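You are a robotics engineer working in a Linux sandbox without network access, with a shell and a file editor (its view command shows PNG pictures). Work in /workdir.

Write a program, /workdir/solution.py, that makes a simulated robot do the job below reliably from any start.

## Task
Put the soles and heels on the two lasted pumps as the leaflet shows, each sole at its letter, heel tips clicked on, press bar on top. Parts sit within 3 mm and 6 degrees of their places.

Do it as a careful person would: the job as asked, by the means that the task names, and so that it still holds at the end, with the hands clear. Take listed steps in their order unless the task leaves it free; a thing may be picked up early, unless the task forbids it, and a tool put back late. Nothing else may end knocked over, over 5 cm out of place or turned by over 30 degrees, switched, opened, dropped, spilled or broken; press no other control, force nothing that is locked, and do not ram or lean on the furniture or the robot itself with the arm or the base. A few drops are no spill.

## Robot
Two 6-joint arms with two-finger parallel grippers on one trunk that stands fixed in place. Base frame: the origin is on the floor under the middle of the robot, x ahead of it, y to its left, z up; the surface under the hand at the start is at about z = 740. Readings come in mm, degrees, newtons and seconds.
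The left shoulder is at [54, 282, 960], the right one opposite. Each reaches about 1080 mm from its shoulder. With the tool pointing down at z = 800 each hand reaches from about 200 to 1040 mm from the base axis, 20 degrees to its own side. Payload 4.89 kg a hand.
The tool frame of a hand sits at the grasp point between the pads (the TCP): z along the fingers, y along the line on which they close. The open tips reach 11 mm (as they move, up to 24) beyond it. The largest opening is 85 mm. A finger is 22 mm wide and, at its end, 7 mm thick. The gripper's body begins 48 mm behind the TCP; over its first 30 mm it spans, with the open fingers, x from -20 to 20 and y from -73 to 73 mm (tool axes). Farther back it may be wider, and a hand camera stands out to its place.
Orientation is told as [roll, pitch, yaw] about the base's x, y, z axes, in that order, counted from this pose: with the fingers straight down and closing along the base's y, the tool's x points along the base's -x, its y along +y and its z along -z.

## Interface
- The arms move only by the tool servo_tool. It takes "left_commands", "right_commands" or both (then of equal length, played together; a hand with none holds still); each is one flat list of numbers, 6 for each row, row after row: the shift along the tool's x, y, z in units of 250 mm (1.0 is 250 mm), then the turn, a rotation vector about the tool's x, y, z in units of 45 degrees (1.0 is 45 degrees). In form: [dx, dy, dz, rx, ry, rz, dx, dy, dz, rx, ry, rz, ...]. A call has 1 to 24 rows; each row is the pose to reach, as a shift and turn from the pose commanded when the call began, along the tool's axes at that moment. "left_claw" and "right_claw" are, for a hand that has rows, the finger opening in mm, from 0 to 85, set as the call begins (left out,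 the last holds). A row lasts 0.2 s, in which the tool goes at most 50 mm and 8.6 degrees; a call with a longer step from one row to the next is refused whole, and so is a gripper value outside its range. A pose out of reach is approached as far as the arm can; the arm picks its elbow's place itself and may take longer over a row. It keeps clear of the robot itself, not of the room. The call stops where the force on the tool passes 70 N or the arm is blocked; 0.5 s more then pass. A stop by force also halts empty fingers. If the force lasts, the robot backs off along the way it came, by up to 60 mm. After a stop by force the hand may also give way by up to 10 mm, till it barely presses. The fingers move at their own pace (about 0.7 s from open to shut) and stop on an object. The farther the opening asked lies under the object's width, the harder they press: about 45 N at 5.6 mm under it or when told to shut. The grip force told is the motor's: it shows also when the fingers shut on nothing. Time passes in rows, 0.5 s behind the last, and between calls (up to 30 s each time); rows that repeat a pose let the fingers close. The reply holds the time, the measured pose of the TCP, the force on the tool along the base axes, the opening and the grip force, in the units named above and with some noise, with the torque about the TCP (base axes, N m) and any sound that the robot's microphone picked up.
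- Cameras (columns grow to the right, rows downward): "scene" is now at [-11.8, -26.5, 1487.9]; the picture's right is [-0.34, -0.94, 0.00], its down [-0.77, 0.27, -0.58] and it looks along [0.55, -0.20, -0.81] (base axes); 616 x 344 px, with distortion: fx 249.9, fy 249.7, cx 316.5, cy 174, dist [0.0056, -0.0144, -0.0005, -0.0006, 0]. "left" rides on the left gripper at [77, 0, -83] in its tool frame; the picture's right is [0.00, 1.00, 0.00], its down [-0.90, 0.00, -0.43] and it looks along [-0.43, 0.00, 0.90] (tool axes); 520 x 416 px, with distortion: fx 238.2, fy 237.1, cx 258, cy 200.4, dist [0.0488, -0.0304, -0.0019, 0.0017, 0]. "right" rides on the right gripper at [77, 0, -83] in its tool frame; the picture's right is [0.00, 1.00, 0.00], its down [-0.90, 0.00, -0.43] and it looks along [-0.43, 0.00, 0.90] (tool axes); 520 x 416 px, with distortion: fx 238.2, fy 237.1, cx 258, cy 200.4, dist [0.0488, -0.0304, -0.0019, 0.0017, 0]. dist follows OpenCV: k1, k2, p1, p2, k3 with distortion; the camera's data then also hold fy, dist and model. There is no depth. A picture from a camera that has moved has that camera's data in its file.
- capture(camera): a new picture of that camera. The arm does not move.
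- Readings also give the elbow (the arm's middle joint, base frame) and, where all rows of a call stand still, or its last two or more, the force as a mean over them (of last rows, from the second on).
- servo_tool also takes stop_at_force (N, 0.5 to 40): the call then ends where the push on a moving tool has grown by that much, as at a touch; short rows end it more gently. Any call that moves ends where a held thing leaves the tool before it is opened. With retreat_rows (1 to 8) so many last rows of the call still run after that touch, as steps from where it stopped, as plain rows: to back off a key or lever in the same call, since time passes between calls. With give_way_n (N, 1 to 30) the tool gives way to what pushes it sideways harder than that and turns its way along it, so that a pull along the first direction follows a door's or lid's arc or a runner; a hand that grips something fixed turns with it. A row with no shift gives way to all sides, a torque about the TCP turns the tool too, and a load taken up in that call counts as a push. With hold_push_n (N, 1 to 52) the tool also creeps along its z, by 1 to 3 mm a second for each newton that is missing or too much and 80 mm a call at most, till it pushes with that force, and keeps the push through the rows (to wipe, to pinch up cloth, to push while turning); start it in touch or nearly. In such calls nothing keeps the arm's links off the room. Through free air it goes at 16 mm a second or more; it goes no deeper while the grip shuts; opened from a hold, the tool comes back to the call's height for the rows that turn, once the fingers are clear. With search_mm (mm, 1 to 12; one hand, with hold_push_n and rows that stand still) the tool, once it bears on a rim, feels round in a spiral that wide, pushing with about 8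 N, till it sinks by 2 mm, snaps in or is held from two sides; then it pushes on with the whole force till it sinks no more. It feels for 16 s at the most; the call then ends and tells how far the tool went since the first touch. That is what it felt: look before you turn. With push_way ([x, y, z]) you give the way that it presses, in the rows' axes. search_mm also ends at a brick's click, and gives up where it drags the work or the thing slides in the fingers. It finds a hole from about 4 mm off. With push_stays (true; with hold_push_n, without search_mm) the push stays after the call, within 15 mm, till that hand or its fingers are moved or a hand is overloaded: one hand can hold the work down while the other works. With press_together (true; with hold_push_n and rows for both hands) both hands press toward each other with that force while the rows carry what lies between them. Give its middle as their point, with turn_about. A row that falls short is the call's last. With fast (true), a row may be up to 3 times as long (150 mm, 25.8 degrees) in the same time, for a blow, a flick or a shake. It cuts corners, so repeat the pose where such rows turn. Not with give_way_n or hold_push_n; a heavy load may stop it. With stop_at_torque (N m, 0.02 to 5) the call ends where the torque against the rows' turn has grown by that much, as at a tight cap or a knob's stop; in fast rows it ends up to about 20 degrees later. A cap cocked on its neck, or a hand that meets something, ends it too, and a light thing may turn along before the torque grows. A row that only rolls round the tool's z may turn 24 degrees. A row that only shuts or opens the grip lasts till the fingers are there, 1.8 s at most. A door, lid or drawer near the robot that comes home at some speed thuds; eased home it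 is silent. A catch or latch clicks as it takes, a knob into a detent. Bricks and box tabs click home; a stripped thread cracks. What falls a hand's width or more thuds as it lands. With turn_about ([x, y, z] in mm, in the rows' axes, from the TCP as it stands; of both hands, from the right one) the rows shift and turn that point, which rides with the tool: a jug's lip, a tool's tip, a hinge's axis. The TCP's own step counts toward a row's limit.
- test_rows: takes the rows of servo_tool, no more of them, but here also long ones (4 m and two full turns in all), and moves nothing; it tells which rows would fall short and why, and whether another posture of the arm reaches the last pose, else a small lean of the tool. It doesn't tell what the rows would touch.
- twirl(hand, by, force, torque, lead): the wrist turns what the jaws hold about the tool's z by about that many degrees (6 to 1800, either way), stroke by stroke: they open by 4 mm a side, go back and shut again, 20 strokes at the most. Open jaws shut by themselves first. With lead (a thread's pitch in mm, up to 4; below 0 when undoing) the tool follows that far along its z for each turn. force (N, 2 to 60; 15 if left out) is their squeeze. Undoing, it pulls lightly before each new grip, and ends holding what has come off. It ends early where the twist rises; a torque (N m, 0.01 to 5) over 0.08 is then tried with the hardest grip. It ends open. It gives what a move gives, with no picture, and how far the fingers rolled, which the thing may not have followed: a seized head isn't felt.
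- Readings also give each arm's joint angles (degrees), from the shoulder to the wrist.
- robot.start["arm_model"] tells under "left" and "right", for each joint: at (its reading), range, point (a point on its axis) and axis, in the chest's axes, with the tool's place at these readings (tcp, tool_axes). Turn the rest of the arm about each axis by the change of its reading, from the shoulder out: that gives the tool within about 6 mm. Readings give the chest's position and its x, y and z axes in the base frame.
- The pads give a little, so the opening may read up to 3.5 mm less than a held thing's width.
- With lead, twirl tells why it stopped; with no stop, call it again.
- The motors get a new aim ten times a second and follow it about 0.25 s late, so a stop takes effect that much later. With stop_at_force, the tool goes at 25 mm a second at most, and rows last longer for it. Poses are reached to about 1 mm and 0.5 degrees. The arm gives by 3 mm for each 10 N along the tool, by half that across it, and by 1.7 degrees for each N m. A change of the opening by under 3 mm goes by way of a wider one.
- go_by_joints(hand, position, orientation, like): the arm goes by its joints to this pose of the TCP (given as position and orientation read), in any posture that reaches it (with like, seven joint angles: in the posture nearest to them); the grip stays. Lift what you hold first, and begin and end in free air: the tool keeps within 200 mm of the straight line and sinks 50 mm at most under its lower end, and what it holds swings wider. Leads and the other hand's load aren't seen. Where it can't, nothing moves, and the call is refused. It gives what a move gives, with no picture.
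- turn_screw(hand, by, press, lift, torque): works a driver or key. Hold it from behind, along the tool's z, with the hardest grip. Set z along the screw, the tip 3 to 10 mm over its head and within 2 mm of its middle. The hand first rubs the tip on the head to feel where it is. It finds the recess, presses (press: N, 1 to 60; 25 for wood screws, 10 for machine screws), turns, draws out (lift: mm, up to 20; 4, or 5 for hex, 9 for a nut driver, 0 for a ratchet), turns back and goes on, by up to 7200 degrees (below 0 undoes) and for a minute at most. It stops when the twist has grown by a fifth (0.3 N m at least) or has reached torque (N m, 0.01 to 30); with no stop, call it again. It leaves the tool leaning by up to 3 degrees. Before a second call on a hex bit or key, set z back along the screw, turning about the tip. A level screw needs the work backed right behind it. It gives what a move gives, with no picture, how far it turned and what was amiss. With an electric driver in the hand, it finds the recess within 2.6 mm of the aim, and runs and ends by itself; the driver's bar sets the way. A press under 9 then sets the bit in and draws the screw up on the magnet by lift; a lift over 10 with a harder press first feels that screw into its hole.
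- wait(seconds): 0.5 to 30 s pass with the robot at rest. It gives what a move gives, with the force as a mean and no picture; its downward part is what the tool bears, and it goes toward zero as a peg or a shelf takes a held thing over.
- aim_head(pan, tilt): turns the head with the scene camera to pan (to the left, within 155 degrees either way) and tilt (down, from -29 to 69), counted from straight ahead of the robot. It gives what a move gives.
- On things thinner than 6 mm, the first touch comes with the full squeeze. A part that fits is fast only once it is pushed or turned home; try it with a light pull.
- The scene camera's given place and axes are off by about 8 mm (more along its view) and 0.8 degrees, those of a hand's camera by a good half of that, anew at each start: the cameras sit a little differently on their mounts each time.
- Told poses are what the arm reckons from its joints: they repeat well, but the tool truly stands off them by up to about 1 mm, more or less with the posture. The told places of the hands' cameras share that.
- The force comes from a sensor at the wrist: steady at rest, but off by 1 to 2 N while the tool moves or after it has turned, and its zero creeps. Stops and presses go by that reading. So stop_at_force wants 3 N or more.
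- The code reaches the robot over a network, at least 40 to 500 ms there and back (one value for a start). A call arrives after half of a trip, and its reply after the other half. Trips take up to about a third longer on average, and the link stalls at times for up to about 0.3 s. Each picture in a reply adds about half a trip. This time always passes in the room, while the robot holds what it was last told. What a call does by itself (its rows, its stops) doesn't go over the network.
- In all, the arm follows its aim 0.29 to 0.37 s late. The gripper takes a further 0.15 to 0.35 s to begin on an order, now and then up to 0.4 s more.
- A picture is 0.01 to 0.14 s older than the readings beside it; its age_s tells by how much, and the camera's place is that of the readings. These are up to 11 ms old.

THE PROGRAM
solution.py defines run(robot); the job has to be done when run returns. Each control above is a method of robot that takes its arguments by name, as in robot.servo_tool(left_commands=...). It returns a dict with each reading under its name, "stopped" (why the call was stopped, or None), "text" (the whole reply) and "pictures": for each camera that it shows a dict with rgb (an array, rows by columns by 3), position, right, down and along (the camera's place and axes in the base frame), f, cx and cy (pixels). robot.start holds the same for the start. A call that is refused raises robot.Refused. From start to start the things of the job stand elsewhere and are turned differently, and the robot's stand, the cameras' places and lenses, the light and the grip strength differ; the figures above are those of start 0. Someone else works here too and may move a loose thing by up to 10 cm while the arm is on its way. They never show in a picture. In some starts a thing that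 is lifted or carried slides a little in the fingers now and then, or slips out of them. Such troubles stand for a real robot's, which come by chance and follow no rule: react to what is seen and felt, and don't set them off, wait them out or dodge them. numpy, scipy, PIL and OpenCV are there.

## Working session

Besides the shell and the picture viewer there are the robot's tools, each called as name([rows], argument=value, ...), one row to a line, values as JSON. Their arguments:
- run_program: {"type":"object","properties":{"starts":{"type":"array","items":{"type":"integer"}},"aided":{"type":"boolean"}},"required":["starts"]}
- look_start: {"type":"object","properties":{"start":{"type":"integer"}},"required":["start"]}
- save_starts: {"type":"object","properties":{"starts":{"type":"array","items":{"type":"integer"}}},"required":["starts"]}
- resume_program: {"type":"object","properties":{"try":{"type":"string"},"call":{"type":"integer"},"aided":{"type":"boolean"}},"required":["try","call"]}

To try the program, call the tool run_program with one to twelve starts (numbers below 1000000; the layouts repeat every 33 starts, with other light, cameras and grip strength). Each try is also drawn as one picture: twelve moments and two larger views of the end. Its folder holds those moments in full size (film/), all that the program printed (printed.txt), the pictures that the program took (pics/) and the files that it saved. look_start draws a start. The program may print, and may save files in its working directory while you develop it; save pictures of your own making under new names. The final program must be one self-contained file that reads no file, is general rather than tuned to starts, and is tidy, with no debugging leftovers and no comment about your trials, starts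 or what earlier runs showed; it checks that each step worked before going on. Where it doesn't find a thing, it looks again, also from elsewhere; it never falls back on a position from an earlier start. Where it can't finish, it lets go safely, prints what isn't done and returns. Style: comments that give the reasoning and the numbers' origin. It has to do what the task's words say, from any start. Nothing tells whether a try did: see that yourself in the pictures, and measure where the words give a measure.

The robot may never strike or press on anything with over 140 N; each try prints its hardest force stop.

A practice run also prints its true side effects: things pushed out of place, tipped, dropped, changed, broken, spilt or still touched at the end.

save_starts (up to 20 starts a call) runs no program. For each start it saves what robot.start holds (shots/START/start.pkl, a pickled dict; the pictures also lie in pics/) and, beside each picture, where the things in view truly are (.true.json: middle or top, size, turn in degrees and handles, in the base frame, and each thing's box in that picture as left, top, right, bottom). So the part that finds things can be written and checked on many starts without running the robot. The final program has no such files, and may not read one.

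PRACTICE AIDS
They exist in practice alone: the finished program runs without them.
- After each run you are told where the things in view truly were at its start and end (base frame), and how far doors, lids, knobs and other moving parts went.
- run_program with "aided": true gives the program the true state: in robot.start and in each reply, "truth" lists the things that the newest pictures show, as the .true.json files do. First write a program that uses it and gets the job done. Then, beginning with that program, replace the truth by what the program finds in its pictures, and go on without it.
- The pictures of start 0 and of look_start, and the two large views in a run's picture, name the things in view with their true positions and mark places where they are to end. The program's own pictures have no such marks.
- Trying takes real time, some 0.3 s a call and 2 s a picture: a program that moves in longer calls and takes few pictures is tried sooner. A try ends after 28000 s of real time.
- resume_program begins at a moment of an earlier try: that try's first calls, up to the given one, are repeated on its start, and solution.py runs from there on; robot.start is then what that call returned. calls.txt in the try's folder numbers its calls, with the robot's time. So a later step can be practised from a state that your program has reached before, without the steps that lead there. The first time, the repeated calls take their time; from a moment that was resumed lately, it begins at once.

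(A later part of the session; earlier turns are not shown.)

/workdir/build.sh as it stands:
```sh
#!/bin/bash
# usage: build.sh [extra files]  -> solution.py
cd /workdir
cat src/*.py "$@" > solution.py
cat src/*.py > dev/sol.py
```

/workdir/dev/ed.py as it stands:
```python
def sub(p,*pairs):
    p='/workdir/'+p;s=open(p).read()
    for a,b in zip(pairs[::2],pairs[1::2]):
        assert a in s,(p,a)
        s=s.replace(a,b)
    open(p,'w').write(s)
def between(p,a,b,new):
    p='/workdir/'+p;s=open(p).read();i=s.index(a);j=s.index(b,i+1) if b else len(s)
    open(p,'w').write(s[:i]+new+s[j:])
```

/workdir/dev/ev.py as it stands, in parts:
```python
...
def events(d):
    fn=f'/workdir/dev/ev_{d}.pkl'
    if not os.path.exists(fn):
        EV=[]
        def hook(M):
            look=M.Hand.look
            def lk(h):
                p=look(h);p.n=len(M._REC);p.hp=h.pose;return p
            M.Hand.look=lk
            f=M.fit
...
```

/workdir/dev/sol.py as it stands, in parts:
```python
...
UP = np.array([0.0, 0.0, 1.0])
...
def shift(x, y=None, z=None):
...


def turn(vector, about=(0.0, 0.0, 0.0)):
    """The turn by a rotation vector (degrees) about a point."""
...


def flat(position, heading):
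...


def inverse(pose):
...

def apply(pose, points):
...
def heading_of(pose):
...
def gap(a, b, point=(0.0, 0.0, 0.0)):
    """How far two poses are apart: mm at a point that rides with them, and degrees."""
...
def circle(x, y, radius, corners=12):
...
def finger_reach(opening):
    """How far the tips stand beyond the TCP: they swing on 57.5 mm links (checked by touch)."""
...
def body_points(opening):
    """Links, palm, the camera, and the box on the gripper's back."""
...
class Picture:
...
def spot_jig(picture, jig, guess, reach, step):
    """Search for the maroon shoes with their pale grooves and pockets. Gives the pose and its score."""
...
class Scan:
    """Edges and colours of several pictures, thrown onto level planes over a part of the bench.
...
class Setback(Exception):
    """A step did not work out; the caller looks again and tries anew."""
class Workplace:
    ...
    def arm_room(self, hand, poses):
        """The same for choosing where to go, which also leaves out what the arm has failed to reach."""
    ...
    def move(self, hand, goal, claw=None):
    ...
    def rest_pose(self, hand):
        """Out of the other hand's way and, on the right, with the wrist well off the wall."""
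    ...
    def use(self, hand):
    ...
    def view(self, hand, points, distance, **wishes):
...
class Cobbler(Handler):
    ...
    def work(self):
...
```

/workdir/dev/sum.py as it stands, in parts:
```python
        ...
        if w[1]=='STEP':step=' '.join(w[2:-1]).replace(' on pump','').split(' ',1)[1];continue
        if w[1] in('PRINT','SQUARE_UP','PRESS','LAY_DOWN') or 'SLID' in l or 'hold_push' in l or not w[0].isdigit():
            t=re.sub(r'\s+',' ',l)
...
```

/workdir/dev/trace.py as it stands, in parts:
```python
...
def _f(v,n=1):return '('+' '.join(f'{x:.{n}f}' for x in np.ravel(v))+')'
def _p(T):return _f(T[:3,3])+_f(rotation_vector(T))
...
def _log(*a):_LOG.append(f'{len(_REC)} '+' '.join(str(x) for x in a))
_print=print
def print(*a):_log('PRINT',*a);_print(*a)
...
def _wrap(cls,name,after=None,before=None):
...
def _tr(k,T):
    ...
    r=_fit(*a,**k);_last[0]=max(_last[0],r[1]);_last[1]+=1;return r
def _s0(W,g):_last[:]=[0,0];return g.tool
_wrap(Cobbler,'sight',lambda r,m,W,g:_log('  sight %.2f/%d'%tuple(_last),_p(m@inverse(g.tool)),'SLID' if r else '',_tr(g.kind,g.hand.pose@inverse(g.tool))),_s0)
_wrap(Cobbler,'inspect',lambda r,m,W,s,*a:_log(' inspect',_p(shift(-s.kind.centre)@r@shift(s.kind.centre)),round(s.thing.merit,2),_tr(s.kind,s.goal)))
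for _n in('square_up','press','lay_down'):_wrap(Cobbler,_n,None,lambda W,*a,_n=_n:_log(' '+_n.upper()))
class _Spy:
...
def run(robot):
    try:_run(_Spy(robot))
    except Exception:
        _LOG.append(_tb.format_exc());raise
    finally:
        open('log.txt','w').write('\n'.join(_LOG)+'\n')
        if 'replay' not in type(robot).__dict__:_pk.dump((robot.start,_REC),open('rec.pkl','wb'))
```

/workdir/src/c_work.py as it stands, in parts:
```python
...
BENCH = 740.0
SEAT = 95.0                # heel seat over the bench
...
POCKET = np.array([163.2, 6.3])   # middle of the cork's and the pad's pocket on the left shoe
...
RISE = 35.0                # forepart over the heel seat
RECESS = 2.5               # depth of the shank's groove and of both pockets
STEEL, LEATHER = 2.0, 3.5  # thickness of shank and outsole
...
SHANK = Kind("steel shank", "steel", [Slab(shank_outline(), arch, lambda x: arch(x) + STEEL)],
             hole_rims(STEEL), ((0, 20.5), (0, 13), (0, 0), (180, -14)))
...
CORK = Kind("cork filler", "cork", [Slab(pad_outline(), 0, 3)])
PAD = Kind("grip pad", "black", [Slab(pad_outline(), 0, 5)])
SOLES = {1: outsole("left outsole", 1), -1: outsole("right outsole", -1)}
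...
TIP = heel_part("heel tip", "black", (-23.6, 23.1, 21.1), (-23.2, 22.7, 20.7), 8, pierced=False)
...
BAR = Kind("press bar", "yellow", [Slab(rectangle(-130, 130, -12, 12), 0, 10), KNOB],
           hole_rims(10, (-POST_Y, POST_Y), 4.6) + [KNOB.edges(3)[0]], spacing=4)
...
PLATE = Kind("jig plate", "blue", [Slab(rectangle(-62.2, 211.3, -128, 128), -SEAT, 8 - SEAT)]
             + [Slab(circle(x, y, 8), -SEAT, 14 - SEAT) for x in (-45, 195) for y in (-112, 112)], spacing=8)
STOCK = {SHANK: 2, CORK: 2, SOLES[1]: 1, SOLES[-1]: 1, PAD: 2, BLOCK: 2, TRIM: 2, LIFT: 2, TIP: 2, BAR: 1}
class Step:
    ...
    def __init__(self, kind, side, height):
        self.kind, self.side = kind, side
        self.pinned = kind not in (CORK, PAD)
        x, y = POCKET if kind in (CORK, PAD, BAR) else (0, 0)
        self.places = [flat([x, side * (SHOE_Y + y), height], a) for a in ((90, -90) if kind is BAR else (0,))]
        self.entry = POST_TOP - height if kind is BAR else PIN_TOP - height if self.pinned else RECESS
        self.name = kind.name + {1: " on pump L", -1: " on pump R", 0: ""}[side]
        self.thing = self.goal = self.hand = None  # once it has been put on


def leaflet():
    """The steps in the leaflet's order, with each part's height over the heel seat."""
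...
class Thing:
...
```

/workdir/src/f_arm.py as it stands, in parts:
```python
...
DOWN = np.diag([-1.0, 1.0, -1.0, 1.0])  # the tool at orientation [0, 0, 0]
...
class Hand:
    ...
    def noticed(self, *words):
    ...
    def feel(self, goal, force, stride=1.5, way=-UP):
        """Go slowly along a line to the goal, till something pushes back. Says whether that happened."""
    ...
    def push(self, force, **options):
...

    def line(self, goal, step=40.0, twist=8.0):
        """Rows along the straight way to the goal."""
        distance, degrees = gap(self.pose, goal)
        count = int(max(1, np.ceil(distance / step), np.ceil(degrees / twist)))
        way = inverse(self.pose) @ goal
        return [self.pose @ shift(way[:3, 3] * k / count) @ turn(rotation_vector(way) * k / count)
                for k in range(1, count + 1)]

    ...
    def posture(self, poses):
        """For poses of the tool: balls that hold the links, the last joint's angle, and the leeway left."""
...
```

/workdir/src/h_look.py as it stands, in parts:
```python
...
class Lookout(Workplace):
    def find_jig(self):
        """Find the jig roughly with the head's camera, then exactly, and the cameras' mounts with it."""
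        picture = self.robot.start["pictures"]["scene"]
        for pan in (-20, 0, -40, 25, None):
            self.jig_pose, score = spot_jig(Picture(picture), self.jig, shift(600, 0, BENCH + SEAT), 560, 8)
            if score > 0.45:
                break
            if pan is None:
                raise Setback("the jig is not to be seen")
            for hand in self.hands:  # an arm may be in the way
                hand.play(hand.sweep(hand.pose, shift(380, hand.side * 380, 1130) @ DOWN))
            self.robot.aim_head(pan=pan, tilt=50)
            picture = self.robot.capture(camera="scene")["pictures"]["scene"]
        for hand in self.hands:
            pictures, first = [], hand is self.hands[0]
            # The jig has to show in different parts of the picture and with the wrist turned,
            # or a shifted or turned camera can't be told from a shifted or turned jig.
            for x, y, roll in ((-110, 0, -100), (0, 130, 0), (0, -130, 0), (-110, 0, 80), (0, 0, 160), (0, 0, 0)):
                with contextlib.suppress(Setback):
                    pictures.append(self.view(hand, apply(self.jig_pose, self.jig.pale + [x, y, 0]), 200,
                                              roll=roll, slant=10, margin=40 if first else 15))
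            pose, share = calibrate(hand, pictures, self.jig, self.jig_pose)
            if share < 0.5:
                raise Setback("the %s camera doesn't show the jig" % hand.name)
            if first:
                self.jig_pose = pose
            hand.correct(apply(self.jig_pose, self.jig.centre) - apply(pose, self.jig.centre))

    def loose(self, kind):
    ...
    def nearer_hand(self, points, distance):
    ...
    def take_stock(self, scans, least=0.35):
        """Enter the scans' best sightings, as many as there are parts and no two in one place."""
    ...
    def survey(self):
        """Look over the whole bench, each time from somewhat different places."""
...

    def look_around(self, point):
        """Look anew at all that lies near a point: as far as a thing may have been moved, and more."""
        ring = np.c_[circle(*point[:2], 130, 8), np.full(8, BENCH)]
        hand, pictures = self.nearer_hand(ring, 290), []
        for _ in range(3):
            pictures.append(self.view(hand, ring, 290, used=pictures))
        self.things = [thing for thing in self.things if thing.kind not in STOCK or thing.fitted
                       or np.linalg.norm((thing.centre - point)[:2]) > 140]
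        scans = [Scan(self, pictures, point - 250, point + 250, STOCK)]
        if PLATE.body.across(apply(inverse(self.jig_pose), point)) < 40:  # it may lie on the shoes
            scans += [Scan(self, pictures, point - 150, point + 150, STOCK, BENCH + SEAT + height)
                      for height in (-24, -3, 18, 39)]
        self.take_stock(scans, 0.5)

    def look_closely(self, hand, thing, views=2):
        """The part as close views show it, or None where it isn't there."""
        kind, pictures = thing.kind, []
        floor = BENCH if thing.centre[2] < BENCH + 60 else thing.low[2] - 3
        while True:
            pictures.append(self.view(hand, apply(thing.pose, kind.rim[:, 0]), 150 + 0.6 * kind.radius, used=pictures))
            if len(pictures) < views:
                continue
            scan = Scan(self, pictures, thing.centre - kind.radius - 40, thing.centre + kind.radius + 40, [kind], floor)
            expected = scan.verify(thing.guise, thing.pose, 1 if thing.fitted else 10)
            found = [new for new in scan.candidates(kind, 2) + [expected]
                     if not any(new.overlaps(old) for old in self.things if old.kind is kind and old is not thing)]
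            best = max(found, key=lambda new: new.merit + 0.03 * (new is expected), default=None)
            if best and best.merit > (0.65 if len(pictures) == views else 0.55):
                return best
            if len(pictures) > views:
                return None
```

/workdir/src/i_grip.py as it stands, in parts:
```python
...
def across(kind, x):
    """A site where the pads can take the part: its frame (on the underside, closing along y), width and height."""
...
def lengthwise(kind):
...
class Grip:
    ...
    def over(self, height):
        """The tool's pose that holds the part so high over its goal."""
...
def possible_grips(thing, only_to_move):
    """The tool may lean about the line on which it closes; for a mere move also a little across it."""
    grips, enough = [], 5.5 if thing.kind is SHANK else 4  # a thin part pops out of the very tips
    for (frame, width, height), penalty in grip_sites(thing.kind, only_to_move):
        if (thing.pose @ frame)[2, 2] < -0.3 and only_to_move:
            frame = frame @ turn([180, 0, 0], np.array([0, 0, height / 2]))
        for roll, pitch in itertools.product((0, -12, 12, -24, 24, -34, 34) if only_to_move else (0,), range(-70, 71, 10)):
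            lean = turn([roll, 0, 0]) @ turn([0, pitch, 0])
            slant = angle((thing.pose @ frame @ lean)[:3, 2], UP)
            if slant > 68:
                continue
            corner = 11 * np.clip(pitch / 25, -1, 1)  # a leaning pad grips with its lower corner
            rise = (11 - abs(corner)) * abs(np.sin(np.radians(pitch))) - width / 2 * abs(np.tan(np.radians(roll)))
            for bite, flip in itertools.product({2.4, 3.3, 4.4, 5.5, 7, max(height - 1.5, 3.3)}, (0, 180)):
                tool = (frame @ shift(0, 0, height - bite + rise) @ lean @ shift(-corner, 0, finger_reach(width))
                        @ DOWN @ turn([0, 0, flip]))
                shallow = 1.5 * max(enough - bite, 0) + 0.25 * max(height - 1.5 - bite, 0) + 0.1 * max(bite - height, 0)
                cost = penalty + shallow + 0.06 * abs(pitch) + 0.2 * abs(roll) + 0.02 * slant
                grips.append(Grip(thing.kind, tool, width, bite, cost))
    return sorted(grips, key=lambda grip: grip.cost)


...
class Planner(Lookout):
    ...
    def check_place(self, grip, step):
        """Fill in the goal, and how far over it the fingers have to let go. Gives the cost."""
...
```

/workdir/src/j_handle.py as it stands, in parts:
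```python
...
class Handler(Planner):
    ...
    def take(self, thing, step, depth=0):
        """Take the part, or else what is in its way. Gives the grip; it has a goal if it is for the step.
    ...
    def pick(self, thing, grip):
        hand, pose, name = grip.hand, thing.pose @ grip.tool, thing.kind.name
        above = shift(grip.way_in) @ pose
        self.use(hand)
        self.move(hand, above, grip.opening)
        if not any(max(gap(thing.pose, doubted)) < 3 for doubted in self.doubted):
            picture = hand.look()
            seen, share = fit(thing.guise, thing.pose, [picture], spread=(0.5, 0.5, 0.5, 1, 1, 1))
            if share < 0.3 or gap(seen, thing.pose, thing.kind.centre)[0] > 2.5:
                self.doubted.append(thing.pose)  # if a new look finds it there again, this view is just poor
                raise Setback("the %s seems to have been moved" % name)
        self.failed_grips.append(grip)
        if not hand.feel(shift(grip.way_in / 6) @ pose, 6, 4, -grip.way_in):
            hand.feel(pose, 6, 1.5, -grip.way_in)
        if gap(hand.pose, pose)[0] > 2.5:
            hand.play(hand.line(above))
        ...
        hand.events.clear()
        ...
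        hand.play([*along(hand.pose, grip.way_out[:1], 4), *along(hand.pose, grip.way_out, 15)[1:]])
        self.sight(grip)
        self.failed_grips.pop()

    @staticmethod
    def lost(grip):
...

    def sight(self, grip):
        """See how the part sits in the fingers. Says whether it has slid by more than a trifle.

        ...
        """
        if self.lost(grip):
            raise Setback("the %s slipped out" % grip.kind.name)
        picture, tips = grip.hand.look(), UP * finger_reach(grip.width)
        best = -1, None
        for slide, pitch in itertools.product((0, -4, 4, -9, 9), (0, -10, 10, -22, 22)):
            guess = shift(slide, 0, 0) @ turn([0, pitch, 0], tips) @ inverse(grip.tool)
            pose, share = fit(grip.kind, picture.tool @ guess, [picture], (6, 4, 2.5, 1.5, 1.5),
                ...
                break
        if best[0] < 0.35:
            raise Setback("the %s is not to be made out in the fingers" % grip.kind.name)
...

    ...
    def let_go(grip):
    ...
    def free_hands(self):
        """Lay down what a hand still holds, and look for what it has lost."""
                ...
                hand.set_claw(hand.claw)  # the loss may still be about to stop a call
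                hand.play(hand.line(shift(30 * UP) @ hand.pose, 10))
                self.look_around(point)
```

```bash
cd /workdir && cat > src/k_job.py <<'E'
# ------------------------------------------------------------------------------------------------
# The job
# ------------------------------------------------------------------------------------------------

class Cobbler(Handler):
    def line_up(self, grip, step, height):
        """Hold the part over its place, as it now sits in the fingers."""
        for _ in range(3):
            grip.hand.play(grip.hand.line(grip.over(height), 20) + [grip.over(height)])
            if not self.sight(grip):
                return
            if self.check_place(grip, step) > 15:
                raise Setback("the %s has slid too far in the fingers" % grip.kind.name)

    def lower(self, grip, step):
        """Bring the part down over its pins or into its pocket. Says whether it got there."""
        hand = grip.hand

        def sink(height, force, stride, guided=True):
            goal = shift((height - grip.height()) * UP) @ hand.pose if guided else grip.over(height)
            hand.feel(goal, force, stride)
            nearly = grip.drop + (2.5 if step.kind is TIP else 4.5)
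            return grip.height() < max(height + 1.2, nearly) or hand.noticed("snap", "click", "left the tool")

        hand.play(hand.line(grip.over(max(step.entry, grip.drop) + 4), 4))
        if not step.pinned:
            return sink(grip.drop - 1, 5, 1, False)
        entered = sink(max(step.entry - 8, -2), 6, 1.2, False)
        if entered and step.entry > 12 and not self.lost(grip):
            if self.sight(grip):  # a thin part that misses the pins just tips in the fingers
                return False
            entered = sink(grip.drop + 3, 8, 2.5) and sink(grip.drop - 3, 5, 1.2)
        if not entered:
            hand.push(7, search_mm=3)
        return entered or sink(grip.drop - 3, 6, 1.5)

    def thread_on(self, grip, step):
        hand = grip.hand
        self.line_up(grip, step, step.entry + 30)
        for _ in range(3):
            self.line_up(grip, step, max(step.entry, grip.drop) + 10)
            if self.lower(grip, step):
                return
            hand.rise(step.entry + 12 - grip.height(), 5)
        raise Setback("the %s doesn't go on" % step.kind.name)

    def put_on(self, grip, step):
        hand = grip.hand
        self.move(hand, grip.over(step.entry + 30))
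        try:
            self.thread_on(grip, step)
        except Setback:
            if not self.lost(grip):  # what slips out here may well have fallen into place
                raise
        if step.kind is TIP and not hand.noticed("snap", "click") and not self.lost(grip):
            hand.push(14)  # it would slide in the fingers at a little over 20 N
        self.let_go(grip)
        step.goal, step.hand, step.thing = grip.goal, hand, Thing(step.kind, grip.goal)
        step.thing.fitted = True
        self.things.append(step.thing)

    def reach_down(self, step, site, opening, depth):
        """Bring the fingertips down to a site on the work. Gives their pose there, and whether they touched."""
        hand = step.hand
        poses = np.array([step.goal @ site @ shift(UP * finger_reach(opening)) @ DOWN @ turn([0, 0, flip])
                          for flip in (0, 180)])
        room = np.minimum(np.minimum(self.arm_room(hand, poses), self.room(poses, body_points(opening))), 10)
        pose = poses[np.argmax(room - 0.001 * np.abs(hand.posture(poses)[1] - hand.posture(hand.pose)[1]))]
        self.use(hand)
        self.move(hand, shift(30 * UP) @ pose, opening)
        return pose, hand.feel(shift(7 * UP) @ pose, 6, 4) or hand.feel(shift(-depth * UP) @ pose, 5)

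    def touch(self, step, site, opening, force=5):
        """Set the fingertips on a site with this force. Gives how high over the site they rest."""
        pose, _ = self.reach_down(step, site, opening, 2)
        step.hand.push(force)
        return (step.hand.pose - pose)[2, 3]

    def gauge(self, step):
        """How much too high a part stands over the rim of its recess.

        Pictures can't tell: the gap round a part is as dark as the part. Touching the rim as well
        as the part takes out the arm's error.
        """
        frame, width, thickness = across(step.kind, 105 if step.kind is SHANK else 0)
        heights = []
        for level_, opening in ((RECESS, width + 14), (thickness, 0)):
            heights.append(self.touch(step, frame @ shift(level_ * UP), opening))
            step.hand.rise(30)
        return heights[1] - heights[0]

    def square_up(self, step):
        """Centre a part: each finger in turn pushes it as far as its place."""
        kind, hand = step.kind, step.hand
        sites = [across(kind, 105 if kind is SHANK else 140)] if step.pinned else [across(kind, -10), lengthwise(kind)]
        for frame, width, thickness in sites:
            way = (step.goal @ frame)[:3, 1]
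            aside = np.clip(((step.thing.pose - step.goal) @ frame)[:3, 3] @ way, -4, 4)
            if step.recessed:  # it rests on the rim, so the fingers must pass just over that
                blocked = self.touch(step, frame @ shift(0, aside, RECESS), width + 12) > 2.5
                hand.rise(0.3 * thickness)
            else:
                _, blocked = self.reach_down(step, frame @ shift(0, aside, 0.3 * thickness), width + 12, 0)
            middle = shift(way * ((step.goal @ frame - hand.pose)[:3, 3] @ way)) @ hand.pose
            play = (hand.opening - width) / 2
            for offset in () if blocked else (play, -play, 0):
                goal = shift(offset * way) @ middle
                hand.feel(goal, 8, way=(goal - hand.pose)[:3, 3])
            hand.rise(30)

    def press(self, step, force):
        """Press a part down, the fingertips on both sides of its pins. Gives how much too high it stays."""
        top = shift(UP * step.kind.slabs[-1].top(np.zeros(1)))
        height = self.touch(step, top, 0 if step.kind in (BAR, TIP) else 14, force)
        step.hand.rise(step.entry + 25)
        return height

    def inspect(self, step):
        """Measure the part. Gives how far it is off: at its middle, in degrees, and sideways at its ends."""
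        kind, new = step.kind, self.look_closely(step.hand, step.thing)
        self.things.remove(step.thing)
        step.thing = new
        if new is None:
            self.look_around(apply(step.goal, kind.centre))
            raise Setback("the %s is not at its place" % kind.name)
        new.fitted = True
        self.things.append(new)
        off = inverse(step.goal) @ new.pose
        return (*gap(off, np.eye(4), kind.centre), np.linalg.norm((apply(off, kind.skin) - kind.skin)[:, :2], axis=1).max())

    def settle(self, step):
        """See that the part sits right, and help it if it doesn't."""
        for round_ in range(3):
            distance, degrees, aside = self.inspect(step)
            if distance > 9 or degrees > 20:
                break
            if step.recessed:
                # On the rim, its middle is at least half the recess's depth too high.
                if self.gauge(step) < 0.8 + 0.2 * round_:
                    return
                self.square_up(step)
            elif step.kind in SOLES.values() and aside > 2.5 and round_ < 2:
                self.square_up(step)
            elif step.kind is TIP and not step.hand.noticed("snap", "click"):
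                if self.press(step, 45 if round_ else 25) < 1.5 and round_:
                    return
            elif distance < 1.7 and degrees < 3.5 or self.press(step, 12) < 2 and distance < 3:
                return
        step.thing.fitted, step.thing = False, None
        raise Setback("it doesn't sit right, and has to come off again")

    def locate(self, step):
        """The loose part for this step. Of twins, the one that lies more to the shoe's side."""
        if not self.loose(step.kind):
            self.survey()
        if not self.loose(step.kind):
            self.look_around(apply(self.jig_pose, self.jig.centre))
        if not self.loose(step.kind):
            raise Setback("no %s is to be seen" % step.kind.name)
        return max(self.loose(step.kind), key=lambda thing: (self.on_shoes(thing), step.side * thing.centre[1]))

    def follow_sole(self, step):
        """A pad's pocket is in the outsole, which has some play on the pins."""
        sole = next(thing for thing in self.things if thing.kind is SOLES[step.side])
        lying = inverse(self.jig_pose) @ sole.pose
        pocket = apply(lying, np.r_[POCKET * [1, step.side], RISE + LEATHER])
        step.places = [flat([*pocket[:2], RISE + LEATHER], heading_of(lying))]

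    def do(self, step):
        if step.kind is PAD:
            self.follow_sole(step)
        for _ in range(12):
            try:
                self.free_hands()
                if not step.thing:
                    grip = self.take(self.locate(step), step)
                    if grip.goal is None:  # it was only to be moved
                        continue
                    self.put_on(grip, step)
                self.settle(step)
                return
            except Setback as trouble:
                print("%s: %s" % (step.name, trouble))
        raise Setback("no success with the " + step.name)

    def withdraw(self):
        """Leave the hands empty and clear of the work."""
        for hand in self.hands:
            with contextlib.suppress(Setback):
                self.free_hands()
            if hand.grip:  # there is no way to a free spot, so set it down where it is
                hand.feel(shift((BENCH - hand.pose[2, 3]) * UP) @ hand.pose, 5, 4)
                self.let_go(hand.grip)
            with contextlib.suppress(Setback):
                self.move(hand, self.rest_pose(hand), 85)


def run(robot):
    cobbler, steps = Cobbler(robot), leaflet()
    try:
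        cobbler.find_jig()
        cobbler.survey()
        while steps:
            cobbler.do(steps[0])
            del steps[0]
    except Setback as trouble:  # later parts would cover the fault, so the work ends here
        print("Stopped: %s. Not done: %s." % (trouble, ", ".join(step.name for step in steps)))
    else:
        print("All parts are on.")
    if cobbler.jig_pose is not None:
        cobbler.withdraw()
E
cat > /tmp/e.py <<'E'
import sys;sys.path.insert(0,'/workdir/dev')
from ed import *
sub('src/c_work.py','''        self.pinned = kind not in (CORK, PAD)
''','''        self.pinned, self.recessed = kind not in (CORK, PAD), kind in (SHANK, CORK, PAD)
''')
sub('src/f_arm.py','''    def line(self, goal,''','''    def rise(self, height, step=15.0):
        self.play(self.line(shift(height * UP) @ self.pose, step))

    def line(self, goal,''')
between('src/h_look.py','    def look_around','    def look_closely','''    def views_of(self, points, distance, count=3):
        hand, pictures = self.nearer_hand(points, distance), []
        for _ in range(count):
            pictures.append(self.view(hand, points, distance, used=pictures))
        return pictures

    def look_around(self, point):
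        """Look anew at all that lies near a point: as far as a thing may have been moved, and more."""
        pictures = self.views_of(np.c_[circle(*point[:2], 130, 8), np.full(8, BENCH)], 290)
        scans = []
        if PLATE.body.across(apply(inverse(self.jig_pose), point)) < 40:  # it may lie on the shoes
            higher = self.views_of(apply(self.jig_pose, self.jig.maroon + 30 * UP), 270)
            middle = apply(self.jig_pose, self.jig.centre)
            scans = [Scan(self, higher, middle - 220, middle + 220, STOCK, BENCH + SEAT + height)
                     for height in (-24, -3, 18, 39)]
            pictures += higher
        self.things = [thing for thing in self.things if thing.kind not in STOCK or thing.fitted
                       or np.linalg.norm((thing.centre - point)[:2]) > 140]
        self.take_stock([Scan(self, pictures, point - 250, point + 250, STOCK)] + scans, 0.5)

    @staticmethod
    def on_shoes(thing):
        return thing.centre[2] > BENCH + 60  # the boards' highest rests are 50 mm

''')
sub('src/h_look.py','floor = BENCH if thing.centre[2] < BENCH + 60 else thing.low[2] - 3','floor = thing.low[2] - 3 if self.on_shoes(thing) else BENCH',
'''            if best and best.merit > (0.65 if len(pictures) == views else 0.55):
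                return best
''','''            if best and best.merit > (0.65 if len(pictures) == views else 0.55):
                reversed_ = kind is BAR and best.pose[:3, 0] @ thing.pose[:3, 0] < 0  # its ends are alike
                return Thing(kind, best.pose @ turn([0, 0, 180]), best.merit) if reversed_ else best
''',
'''            self.jig_pose, score = spot_jig(Picture(picture), self.jig, shift(600, 0, BENCH + SEAT), 560, 8)
            if score > 0.45:
                break
''','''            pose, score = spot_jig(Picture(picture), self.jig, shift(600, 0, BENCH + SEAT), 560, 8)
            if score > 0.45:
                self.jig_pose = pose
                break
''')
sub('src/j_handle.py','''        self.sight(grip)
        self.failed_grips.pop()
''','''        if self.lost(grip):
            raise Setback("the %s slipped out" % name)
        self.failed_grips.pop()
        with contextlib.suppress(Setback):  # it may not stand out from what lies behind it here
            self.sight(grip, 0.65)
''','def sight(self, grip):','def sight(self, grip, least=0.35):','if best[0] < 0.35:','if best[0] < least:',
'hand.play(hand.line(shift(30 * UP) @ hand.pose, 10))','hand.rise(30, 10)')
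sub('src/i_grip.py','5.5 if thing.kind is SHANK else 4 ','5.5 if thing.kind is SHANK else 4.4 ','shallow = 1.5 *','shallow = 2 *')
sub('dev/trace.py',"_log(' inspect',_p(shift(-s.kind.centre)@r@shift(s.kind.centre)),","_log(' inspect',_p(shift(-s.kind.centre)@inverse(s.goal)@s.thing.pose@shift(s.kind.centre)),",
"for _n in(","_wrap(Cobbler,'gauge',lambda r,m,W,s:_log(' gauge %.2f'%r,_tr(s.kind,s.goal)))\n_wrap(Cobbler,'touch',lambda r,m,W,s,*a:_log('   play touch %.2f'%r))\n_wrap(Hand,'rise',lambda r,m,h,d,*a:d<3 and _log('   play rise %.2f %.2f'%(d,h.pose[2,3]-m),_f(h.force)),lambda h,*a:h.pose[2,3])\nfor _n in(")
sub('dev/sum.py',"or 'hold_push' in l or","or ('hold_push' in l and 'hold_push=5' not in l) or")
E
python3 /tmp/e.py && ./build.sh dev/trace.py && python3 -c "import solution"
```

```text
(no output)
```

run_program(starts=[99,100,103,107,108,112], aided=true)

```text
start 99: the program crashed; ended at 150 s after 62 calls; force stops 0; side effects: lb shank0 is still touched; picture: runs/018_start99/film.png
truly, at the start (base frame, mm): steel shank middle [412.0, 136.0, 752.0], turned -176.0 degrees; cork filler middle [736.0, 159.0, 755.0], turned -84.0 degrees; left outsole middle [693.0, 77.0, 774.0], turned -84.0 degrees; grip pad middle [814.0, 167.0, 756.0], turned -84.0 degrees; heel block middle [518.0, 256.0, 754.0], turned 43.0 degrees; heel trim middle [636.0, 227.0, 756.0], turned -84.0 degrees; heel lift middle [725.0, 270.0, 752.0], turned 88.0 degrees; steel shank middle [593.0, -566.0, 764.0], turned 85.0 degrees; cork filler middle [646.0, -471.0, 755.0], turned -92.0 degrees; right outsole middle [484.0, -419.0, 754.0], turned -98.0 degrees; grip pad middle [723.0, -474.0, 756.0], turned -92.0 degrees; heel block middle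 [418.0, -555.0, 752.0], turned 23.0 degrees; heel trim middle [550.0, -545.0, 756.0], turned -93.0 degrees; heel lift middle [827.0, -502.0, 746.0], turned -75.0 degrees; press bar middle [455.0, -168.0, 758.0], turned -89.0 degrees; heel tip middle [804.0, 244.0, 758.0], turned -84.0 degrees
truly, at the end (base frame, mm): steel shank middle [412.0, 136.0, 802.0], turned -176.0 degrees; cork filler middle [736.0, 159.0, 755.0], turned -84.0 degrees; left outsole middle [693.0, 77.0, 774.0], turned -84.0 degrees; grip pad middle [814.0, 167.0, 756.0], turned -84.0 degrees; heel block middle [518.0, 256.0, 754.0], turned 43.0 degrees; heel trim middle [636.0, 227.0, 756.0], turned -84.0 degrees; heel lift middle [725.0, 270.0, 752.0], turned 88.0 degrees; press bar middle [455.0, -168.0, 758.0], turned -89.0 degrees; heel tip middle [804.0, 244.0, 758.0], turned -84.0 degrees; brown polish tin middle [513.0, 350.0, 751.0], turned -90.0 degrees; suede block middle [603.0, 350.0, 753.0], turned -90.0 degrees; black polish tin middle [513.0, 435.0, 751.0], turned -90.0 degrees; parts board middle [687.0, 150.0, 765.0], turned -84.0 degrees; cream jar lid middle [693.0, 350.0, 747.0], turned 90.0 degrees; horsehair brush middle [633.0, 435.0, 756.0], turned 0.0 degrees; shoe cream jar middle [753.0, 435.0, 762.0], turned -90.0 degrees
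Traceback (most recent call last):
  File "solution.py", line 1913, in run
    try:_run(_Spy(robot))
        ~~~~^^^^^^^^^^^^^
  File "solution.py", line 1840, in run
    cobbler.do(steps[0])
    ~~~~~~~~~~^^^^^^^^^^
  File "solution.py", line 1866, in g
    r=f(*a,**k)
  File "solution.py", line 1812, in do
    grip = self.take(self.locate(step), step)
  File "solution.py", line 1544, in take
    self.pick(thing, grip)
    ~~~~~~~~~^^^^^^^^^^^^^
  File "solution.py", line 1866, in g
    r=f(*a,**k)
  File "solution.py", line 1582, in pick
    self.sight(grip, 0.65)
    ~~~~~~~~~~^^^^^^^^^^^^
  File "solution.py", line 1865, in g
    m=before(*a,**k) if before else None
      ~~~~~~^^^^^^^^
TypeError: _s0() takes 2 positional arguments but 3 were given

start 100: the program crashed; ended at 158 s after 61 calls; force stops 0; side effects: lb shank0 is still touched; picture: runs/018_start100/film.png
truly, at the start (base frame, mm): steel shank middle [511.0, 149.0, 758.0], turned 178.0 degrees; cork filler middle [688.0, 64.0, 755.0], turned -90.0 degrees; left outsole middle [638.0, -13.0, 774.0], turned -90.0 degrees; grip pad middle [766.0, 65.0, 756.0], turned -90.0 degrees; heel block middle [337.0, 21.0, 748.0], turned -96.0 degrees; heel trim middle [595.0, 141.0, 756.0], turned -90.0 degrees; heel lift middle [560.0, 227.0, 746.0], turned -180.0 degrees; steel shank middle [462.0, -511.0, 752.0], turned 169.0 degrees; cork filler middle [694.0, -545.0, 755.0], turned -92.0 degrees; right outsole middle [661.0, -405.0, 752.0], turned -83.0 degrees; grip pad middle [772.0, -548.0, 756.0], turned -92.0 degrees; heel block middle [525.0, -645.0, 754.0], turned 74.0 degrees; heel trim middle [599.0, -620.0, 756.0], turned -92.0 degrees; heel lift middle [875.0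, -593.0, 746.0], turned 164.0 degrees; press bar middle [404.0, -105.0, 758.0], turned 90.0 degrees; heel tip middle [763.0, 143.0, 758.0], turned -90.0 degrees
truly, at the end (base frame, mm): steel shank middle [510.0, 149.0, 808.0], turned 178.0 degrees; cork filler middle [688.0, 64.0, 755.0], turned -90.0 degrees; left outsole middle [638.0, -13.0, 774.0], turned -90.0 degrees; heel block middle [337.0, 21.0, 748.0], turned -96.0 degrees; heel trim middle [595.0, 141.0, 756.0], turned -90.0 degrees; heel lift middle [560.0, 227.0, 746.0], turned -180.0 degrees; heel block middle [525.0, -645.0, 754.0], turned 74.0 degrees; press bar middle [404.0, -105.0, 758.0], turned 90.0 degrees; brown polish tin middle [513.0, 300.0, 751.0], turned -90.0 degrees; suede block middle [603.0, 300.0, 753.0], turned -90.0 degrees; parts board middle [638.0, 60.0, 765.0], turned -90.0 degrees; black polish tin middle [513.0, 385.0, 751.0], turned -90.0 degrees; cream jar lid middle [693.0, 300.0, 747.0], turned 90.0 degrees; horsehair brush middle [633.0, 385.0, 756.0], turned 0.0 degrees; shoe cream jar middle [753.0, 385.0, 762.0], turned -90.0 degrees; care tray middle [648.0, 545.0, 756.0], turned -90.0 degrees
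Traceback (most recent call last):
  File "solution.py", line 1913, in run
    try:_run(_Spy(robot))
        ~~~~^^^^^^^^^^^^^
  File "solution.py", line 1840, in run
    cobbler.do(steps[0])
    ~~~~~~~~~~^^^^^^^^^^
  File "solution.py", line 1866, in g
    r=f(*a,**k)
  File "solution.py", line 1812, in do
    grip = self.take(self.locate(step), step)
  File "solution.py", line 1544, in take
    self.pick(thing, grip)
    ~~~~~~~~~^^^^^^^^^^^^^
  File "solution.py", line 1866, in g
    r=f(*a,**k)
  File "solution.py", line 1582, in pick
    self.sight(grip, 0.65)
    ~~~~~~~~~~^^^^^^^^^^^^
  File "solution.py", line 1865, in g
    m=before(*a,**k) if before else None
      ~~~~~~^^^^^^^^
TypeError: _s0() takes 2 positional arguments but 3 were given

start 103: the program crashed; ended at 169 s after 61 calls; force stops 0; side effects: lb shank1 is still touched; picture: runs/018_start103/film.png
truly, at the start (base frame, mm): steel shank middle [384.0, -190.0, 752.0], turned 170.0 degrees; cork filler middle [695.0, 89.0, 755.0], turned -91.0 degrees; left outsole middle [643.0, 13.0, 774.0], turned -91.0 degrees; grip pad middle [773.0, 88.0, 756.0], turned -91.0 degrees; heel block middle [383.0, -17.0, 748.0], turned 42.0 degrees; heel trim middle [604.0, 168.0, 756.0], turned -91.0 degrees; heel lift middle [914.0, 129.0, 746.0], turned 1.0 degrees; steel shank middle [457.0, -512.0, 752.0], turned 1.0 degrees; cork filler middle [708.0, -510.0, 755.0], turned -92.0 degrees; right outsole middle [660.0, -431.0, 774.0], turned -92.0 degrees; grip pad middle [786.0, -513.0, 756.0], turned -92.0 degrees; heel block middle [532.0, -613.0, 754.0], turned 134.0 degrees; heel trim middle [613.0, -585.0, 756.0], turned -92.0 degrees; heel lift middle [706.0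, -624.0, 752.0], turned 79.0 degrees; press bar middle [477.0, -225.0, 758.0], turned -93.0 degrees; heel tip middle [772.0, 166.0, 758.0], turned -91.0 degrees
truly, at the end (base frame, mm): steel shank middle [384.0, -190.0, 752.0], turned 170.0 degrees; cork filler middle [695.0, 89.0, 755.0], turned -91.0 degrees; left outsole middle [643.0, 13.0, 774.0], turned -91.0 degrees; grip pad middle [773.0, 88.0, 756.0], turned -91.0 degrees; heel block middle [383.0, -17.0, 748.0], turned 42.0 degrees; heel trim middle [604.0, 168.0, 756.0], turned -91.0 degrees; heel lift middle [914.0, 129.0, 746.0], turned 1.0 degrees; steel shank middle [477.0, -512.0, 802.0], turned 1.0 degrees; cork filler middle [708.0, -510.0, 755.0], turned -92.0 degrees; right outsole middle [660.0, -431.0, 774.0], turned -92.0 degrees; grip pad middle [786.0, -513.0, 756.0], turned -92.0 degrees; heel block middle [532.0, -613.0, 754.0], turned 134.0 degrees; heel trim middle [613.0, -585.0, 756.0], turned -92.0 degrees; heel lift middle [706.0, -624.0, 752.0], turned 79.0 degrees; press bar middle [477.0, -225.0, 758.0], turned -93.0 degrees; heel tip middle [772.0, 166.0, 758.0], turned -91.0 degrees
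Traceback (most recent call last):
  File "solution.py", line 1913, in run
    try:_run(_Spy(robot))
        ~~~~^^^^^^^^^^^^^
  File "solution.py", line 1840, in run
    cobbler.do(steps[0])
    ~~~~~~~~~~^^^^^^^^^^
  File "solution.py", line 1866, in g
    r=f(*a,**k)
  File "solution.py", line 1812, in do
    grip = self.take(self.locate(step), step)
  File "solution.py", line 1550, in take
    return self.take(blocker, None, depth + 1)
           ~~~~~~~~~^^^^^^^^^^^^^^^^^^^^^^^^^^
  File "solution.py", line 1550, in take
    return self.take(blocker, None, depth + 1)
           ~~~~~~~~~^^^^^^^^^^^^^^^^^^^^^^^^^^
  File "solution.py", line 1544, in take
    self.pick(thing, grip)
    ~~~~~~~~~^^^^^^^^^^^^^
  File "solution.py", line 1866, in g
    r=f(*a,**k)
  File "solution.py", line 1582, in pick
    self.sight(grip, 0.65)
    ~~~~~~~~~~^^^^^^^^^^^^
  File "solution.py", line 1865, in g
    m=before(*a,**k) if before else None
      ~~~~~~^^^^^^^^
TypeError: _s0() takes 2 positional arguments but 3 were given

start 107: the program crashed; ended at 173 s after 62 calls; force stops 0; side effects: lb shank0 is still touched; picture: runs/018_start107/film.png
truly, at the start (base frame, mm): steel shank middle [559.0, 47.0, 756.0], turned -111.0 degrees; cork filler middle [779.0, 8.0, 755.0], turned -93.0 degrees; left outsole middle [724.0, -66.0, 774.0], turned -93.0 degrees; grip pad middle [857.0, 4.0, 756.0], turned -93.0 degrees; heel block middle [794.0, 106.0, 754.0], turned -86.0 degrees; heel trim middle [691.0, 91.0, 756.0], turned -93.0 degrees; heel lift middle [907.0, -66.0, 749.0], turned 5.0 degrees; steel shank middle [446.0, -644.0, 753.0], turned -107.0 degrees; cork filler middle [704.0, -613.0, 755.0], turned -86.0 degrees; right outsole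 middle [648.0, -540.0, 774.0], turned -86.0 degrees; grip pad middle [782.0, -608.0, 756.0], turned -86.0 degrees; heel block middle [386.0, -520.0, 748.0], turned -82.0 degrees; heel trim middle [617.0, -697.0, 756.0], turned -86.0 degrees; heel lift middle [714.0, -736.0, 751.0], turned 104.0 degrees; press bar middle [365.0, -307.0, 758.0], turned -35.0 degrees; heel tip middle [859.0, 82.0, 758.0], turned -93.0 degrees
truly, at the end (base frame, mm): steel shank middle [559.0, 46.0, 806.0], turned -112.0 degrees; left outsole middle [724.0, -66.0, 774.0], turned -93.0 degrees; grip pad middle [857.0, 4.0, 756.0], turned -93.0 degrees; heel block middle [794.0, 106.0, 754.0], turned -86.0 degrees; heel lift middle [907.0, -66.0, 749.0], turned 5.0 degrees; press bar middle [365.0, -307.0, 758.0], turned -35.0 degrees; heel tip middle [859.0, 82.0, 758.0], turned -93.0 degrees; brown polish tin middle [513.0, 200.0, 751.0], turned -90.0 degrees; suede block middle [603.0, 200.0, 753.0], turned -90.0 degrees; black polish tin middle [513.0, 285.0, 751.0], turned -90.0 degrees; cream jar lid middle [693.0, 200.0, 747.0], turned 90.0 degrees; parts board middle [729.0, 7.0, 765.0], turned -93.0 degrees; horsehair brush middle [633.0, 285.0, 756.0], turned 0.0 degrees; shoe cream jar middle [753.0, 285.0, 762.0], turned -90.0 degrees; care tray middle [648.0, 445.0, 756.0], turned -90.0 degrees
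Traceback (most recent call last):
  File "solution.py", line 1913, in run
    try:_run(_Spy(robot))
        ~~~~^^^^^^^^^^^^^
  File "solution.py", line 1840, in run
    cobbler.do(steps[0])
    ~~~~~~~~~~^^^^^^^^^^
  File "solution.py", line 1866, in g
    r=f(*a,**k)
  File "solution.py", line 1812, in do
    grip = self.take(self.locate(step), step)
  File "solution.py", line 1544, in take
    self.pick(thing, grip)
    ~~~~~~~~~^^^^^^^^^^^^^
  File "solution.py", line 1866, in g
    r=f(*a,**k)
  File "solution.py", line 1582, in pick
    self.sight(grip, 0.65)
    ~~~~~~~~~~^^^^^^^^^^^^
  File "solution.py", line 1865, in g
    m=before(*a,**k) if before else None
      ~~~~~~^^^^^^^^
TypeError: _s0() takes 2 positional arguments but 3 were given

start 108: the program crashed; ended at 144 s after 61 calls; force stops 0; side effects: lb shank0 is still touched; picture: runs/018_start108/film.png
truly, at the start (base frame, mm): steel shank middle [458.0, 166.0, 753.0], turned -160.0 degrees; cork filler middle [692.0, 65.0, 755.0], turned -89.0 degrees; left outsole middle [587.0, 43.0, 763.0], turned -10.0 degrees; grip pad middle [770.0, 66.0, 756.0], turned -89.0 degrees; heel block middle [408.0, -199.0, 748.0], turned 130.0 degrees; heel trim middle [599.0, 142.0, 756.0], turned -89.0 degrees; heel lift middle [816.0, 247.0, 746.0], turned 97.0 degrees; steel shank middle [530.0, -658.0, 752.0], turned -101.0 degrees; cork filler middle [693.0, -509.0, 755.0], turned -90.0 degrees; right outsole middle [583.0, -428.0, 773.0], turned -81.0 degrees; grip pad middle [771.0, -509.0, 756.0], turned -90.0 degrees; heel block middle [409.0, -564.0, 748.0], turned -170.0 degrees; heel trim middle [601.0, -587.0, 756.0], turned -90.0 degrees; heel lift middle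 [521.0, -559.0, 752.0], turned -43.0 degrees; press bar middle [481.0, -220.0, 758.0], turned -90.0 degrees; heel tip middle [767.0, 144.0, 758.0], turned -89.0 degrees
truly, at the end (base frame, mm): steel shank middle [458.0, 166.0, 804.0], turned -160.0 degrees; cork filler middle [692.0, 65.0, 755.0], turned -89.0 degrees; left outsole middle [587.0, 43.0, 763.0], turned -10.0 degrees; heel block middle [408.0, -199.0, 748.0], turned 130.0 degrees; heel trim middle [599.0, 142.0, 756.0], turned -89.0 degrees; press bar middle [481.0, -220.0, 758.0], turned -90.0 degrees; heel tip middle [767.0, 144.0, 758.0], turned -89.0 degrees; brown polish tin middle [513.0, 300.0, 751.0], turned -90.0 degrees; suede block middle [603.0, 300.0, 753.0], turned -90.0 degrees; black polish tin middle [513.0, 385.0, 751.0], turned -90.0 degrees; parts board middle [642.0, 60.0, 765.0], turned -89.0 degrees; horsehair brush middle [633.0, 385.0, 756.0], turned 0.0 degrees; cream jar lid middle [693.0, 300.0, 747.0], turned 90.0 degrees; shoe cream jar middle [753.0, 385.0, 762.0], turned -90.0 degrees; care tray middle [648.0, 545.0, 756.0], turned -90.0 degrees
Traceback (most recent call last):
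  File "solution.py", line 1913, in run
    try:_run(_Spy(robot))
        ~~~~^^^^^^^^^^^^^
  File "solution.py", line 1840, in run
    cobbler.do(steps[0])
    ~~~~~~~~~~^^^^^^^^^^
  File "solution.py", line 1866, in g
    r=f(*a,**k)
  File "solution.py", line 1812, in do
    grip = self.take(self.locate(step), step)
  File "solution.py", line 1544, in take
    self.pick(thing, grip)
    ~~~~~~~~~^^^^^^^^^^^^^
  File "solution.py", line 1866, in g
    r=f(*a,**k)
  File "solution.py", line 1582, in pick
    self.sight(grip, 0.65)
    ~~~~~~~~~~^^^^^^^^^^^^
  File "solution.py", line 1865, in g
    m=before(*a,**k) if before else None
      ~~~~~~^^^^^^^^
TypeError: _s0() takes 2 positional arguments but 3 were given

start 112: the program crashed; ended at 147 s after 62 calls; force stops 0; side effects: lb shank0 is still touched; picture: runs/018_start112/film.png
truly, at the start (base frame, mm): steel shank middle [723.0, 117.0, 758.0], turned -90.0 degrees; cork filler middle [746.0, 84.0, 755.0], turned -100.0 degrees; left outsole middle [683.0, 17.0, 774.0], turned -100.0 degrees; grip pad middle [823.0, 71.0, 756.0], turned -100.0 degrees; heel block middle [350.0, -40.0, 748.0], turned -23.0 degrees; heel trim middle [668.0, 177.0, 756.0], turned -100.0 degrees; heel lift middle [452.0, 101.0, 746.0], turned 152.0 degrees; steel shank middle [586.0, -525.0, 758.0], turned -28.0 degrees; cork filler middle [693.0, -509.0, 755.0], turned -90.0 degrees; right outsole middle [645.0, -358.0, 755.0], turned -97.0 degrees; grip pad middle [771.0, -509.0, 756.0], turned -90.0 degrees; heel trim middle [601.0, -587.0, 756.0], turned -90.0 degrees; heel lift middle [494.0, -556.0, 752.0], turned 72.0 degrees; press bar middle [439.0, -235.0, 758.0], turned -89.0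 degrees; heel tip middle [833.0, 148.0, 758.0], turned -100.0 degrees; heel tip middle [769.0, -587.0, 758.0], turned -90.0 degrees
truly, at the end (base frame, mm): steel shank middle [722.0, 117.0, 808.0], turned -90.0 degrees; cork filler middle [746.0, 84.0, 755.0], turned -100.0 degrees; left outsole middle [683.0, 17.0, 774.0], turned -100.0 degrees; grip pad middle [823.0, 71.0, 756.0], turned -100.0 degrees; heel block middle [350.0, -40.0, 748.0], turned -23.0 degrees; heel trim middle [668.0, 177.0, 756.0], turned -100.0 degrees; heel lift middle [452.0, 101.0, 746.0], turned 152.0 degrees; steel shank middle [586.0, -525.0, 758.0], turned -28.0 degrees; cork filler middle [693.0, -509.0, 755.0], turned -90.0 degrees; right outsole middle [645.0, -358.0, 755.0], turned -97.0 degrees; grip pad middle [771.0, -509.0, 756.0], turned -90.0 degrees; heel block middle [405.0, -606.0, 748.0], turned -10.0 degrees; heel trim middle [601.0, -587.0, 756.0], turned -90.0 degrees; heel lift middle [494.0, -556.0, 752.0], turned 72.0 degrees; press bar middle [439.0, -235.0, 758.0], turned -89.0 degrees; heel tip middle [833.0, 148.0, 758.0], turned -100.0 degrees
Traceback (most recent call last):
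  File "solution.py", line 1913, in run
    try:_run(_Spy(robot))
        ~~~~^^^^^^^^^^^^^
  File "solution.py", line 1840, in run
    cobbler.do(steps[0])
    ~~~~~~~~~~^^^^^^^^^^
  File "solution.py", line 1866, in g
    r=f(*a,**k)
  File "solution.py", line 1812, in do
    grip = self.take(self.locate(step), step)
  File "solution.py", line 1544, in take
    self.pick(thing, grip)
    ~~~~~~~~~^^^^^^^^^^^^^
  File "solution.py", line 1866, in g
    r=f(*a,**k)
  File "solution.py", line 1582, in pick
    self.sight(grip, 0.65)
    ~~~~~~~~~~^^^^^^^^^^^^
  File "solution.py", line 1865, in g
    m=before(*a,**k) if before else None
      ~~~~~~^^^^^^^^
TypeError: _s0() takes 2 positional arguments but 3 were given
```

```bash
cd /workdir && sed -i 's/def _s0(W,g):/def _s0(W,g,*a):/; s/_wrap(Cobbler,.sight.,lambda r,m,W,g:/_wrap(Cobbler,"sight",lambda r,m,W,g,*a:/' dev/trace.py && cat > /tmp/e.py <<'E'
import sys;sys.path.insert(0,'/workdir/dev')
from ed import *
sub('dev/trace.py','''        m=before(*a,**k) if before else None
        r=f(*a,**k)
        if after:after(r,m,*a,**k)
''','''        try:m=before(*a,**k) if before else None
        except Exception as e:m=None;_log('PRINT wrap: ',name,repr(e))
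        r=f(*a,**k)
        try:after and after(r,m,*a,**k)
        except Exception as e:_log('PRINT wrap: ',name,repr(e))
''','_LOG.append(_tb.format_exc());raise','_LOG.append(_tb.format_exc());_print("CRASH",_tb.format_exc()[-300:])')
E
python3 /tmp/e.py; ./build.sh dev/trace.py; rm -rf runs/018_*; df -h /workdir | tail -1
```

```text
/dev/vda        252G  3.2G   78G   4% /
```

run_program(starts=[99], aided=true)

```text
start 99: the program ran to its end; ended at 1146 s after 648 calls; force stops 0; side effects: none; picture: runs/019_start99/film.png
truly, at the start (base frame, mm): steel shank middle [412.0, 136.0, 752.0], turned -176.0 degrees; cork filler middle [736.0, 159.0, 755.0], turned -84.0 degrees; left outsole middle [693.0, 77.0, 774.0], turned -84.0 degrees; grip pad middle [814.0, 167.0, 756.0], turned -84.0 degrees; heel block middle [518.0, 256.0, 754.0], turned 43.0 degrees; heel trim middle [636.0, 227.0, 756.0], turned -84.0 degrees; heel lift middle [725.0, 270.0, 752.0], turned 88.0 degrees; steel shank middle [593.0, -566.0, 764.0], turned 85.0 degrees; cork filler middle [646.0, -471.0, 755.0], turned -92.0 degrees; right outsole middle [484.0, -419.0, 754.0], turned -98.0 degrees; grip pad middle [723.0, -474.0, 756.0], turned -92.0 degrees; heel block middle [418.0, -555.0, 752.0], turned 23.0 degrees; heel trim middle [550.0, -545.0, 756.0], turned -93.0 degrees; heel lift middle [827.0, -502.0, 746.0], turned -75.0 degrees; press bar middle [455.0, -168.0, 758.0], turned -89.0 degrees; heel tip middle [804.0, 244.0, 758.0], turned -84.0 degrees
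truly, at the end (base frame, mm): left outsole middle [682.0, -107.0, 855.0], turned -90.0 degrees; grip pad middle [749.0, -109.0, 876.0], turned -91.0 degrees; heel block middle [587.0, -114.0, 846.0], turned -90.0 degrees; heel trim middle [587.0, -114.0, 856.0], turned -90.0 degrees; heel lift middle [587.0, -114.0, 864.0], turned -90.0 degrees; right outsole middle [682.0, -233.0, 855.0], turned -90.0 degrees; grip pad middle [750.0, -233.0, 876.0], turned -91.0 degrees; heel block middle [587.0, -226.0, 846.0], turned -90.0 degrees; heel trim middle [587.0, -225.0, 856.0], turned -90.0 degrees; heel lift middle [587.0, -225.0, 864.0], turned -90.0 degrees; press bar middle [751.0, -170.0, 897.0], turned 90.0 degrees; heel tip middle [587.0, -114.0, 874.0], turned -90.0 degrees; heel tip middle [587.0, -226.0, 874.0], turned -90.0 degrees; black polish tin middle [513.0, 435.0, 751.0], turned -90.0 degrees; parts board middle [596.0, -465.0, 765.0], turned -92.0 degrees
All parts are on.
```

```bash
cd /workdir; python3 dev/sum.py 019; grep -h "gauge\|touch\|rise" runs/019_start99/log.txt | tr -s ' ' | tr '\n' ';'
```

```text
019_start99 last: bar | [shank R] 103 LAY_DOWN; [filler R] 220 SQUARE_UP; [lift L] 528 PRESS; 532 PUSH; [tip R] 610 PUSH; [bar] 646 646 PRINT All parts are on.
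84 play touch -0.64;89 play touch -1.32;90 gauge -0.68 true(-0.7 0.9 -0.6)y0 t0;142 play touch -0.55;147 play touch -1.23;148 gauge -0.68 true(-0.6 0.9 -0.6)y0 t0;178 play touch 0.52;183 play touch -0.81;184 gauge -1.32 true(0.5 -0.3 -0.5)y0 t0;214 play touch 0.21;219 play touch 1.19;220 gauge 0.98 true(1.5 0.3 1.5)y0 t4;224 play touch 0.42;225 play rise 0.90 0.00 (-1.1 -0.1 4.4);233 play touch 0.05;234 play rise 0.90 0.00 (-0.7 0.1 3.6);247 play touch 0.11;252 play touch -0.61;253 gauge -0.72 true(0.5 0.3 -0.5)y0 t0;341 play touch -1.40;346 play touch -1.02;347 gauge 0.38 true(-0.8 -1.3 -0.5)y-1 t0;377 play touch -0.89;382 play touch -0.51;383 gauge 0.38 true(-0.0 -0.5 -0.5)y-1 t0;532 play touch -1.65;
```

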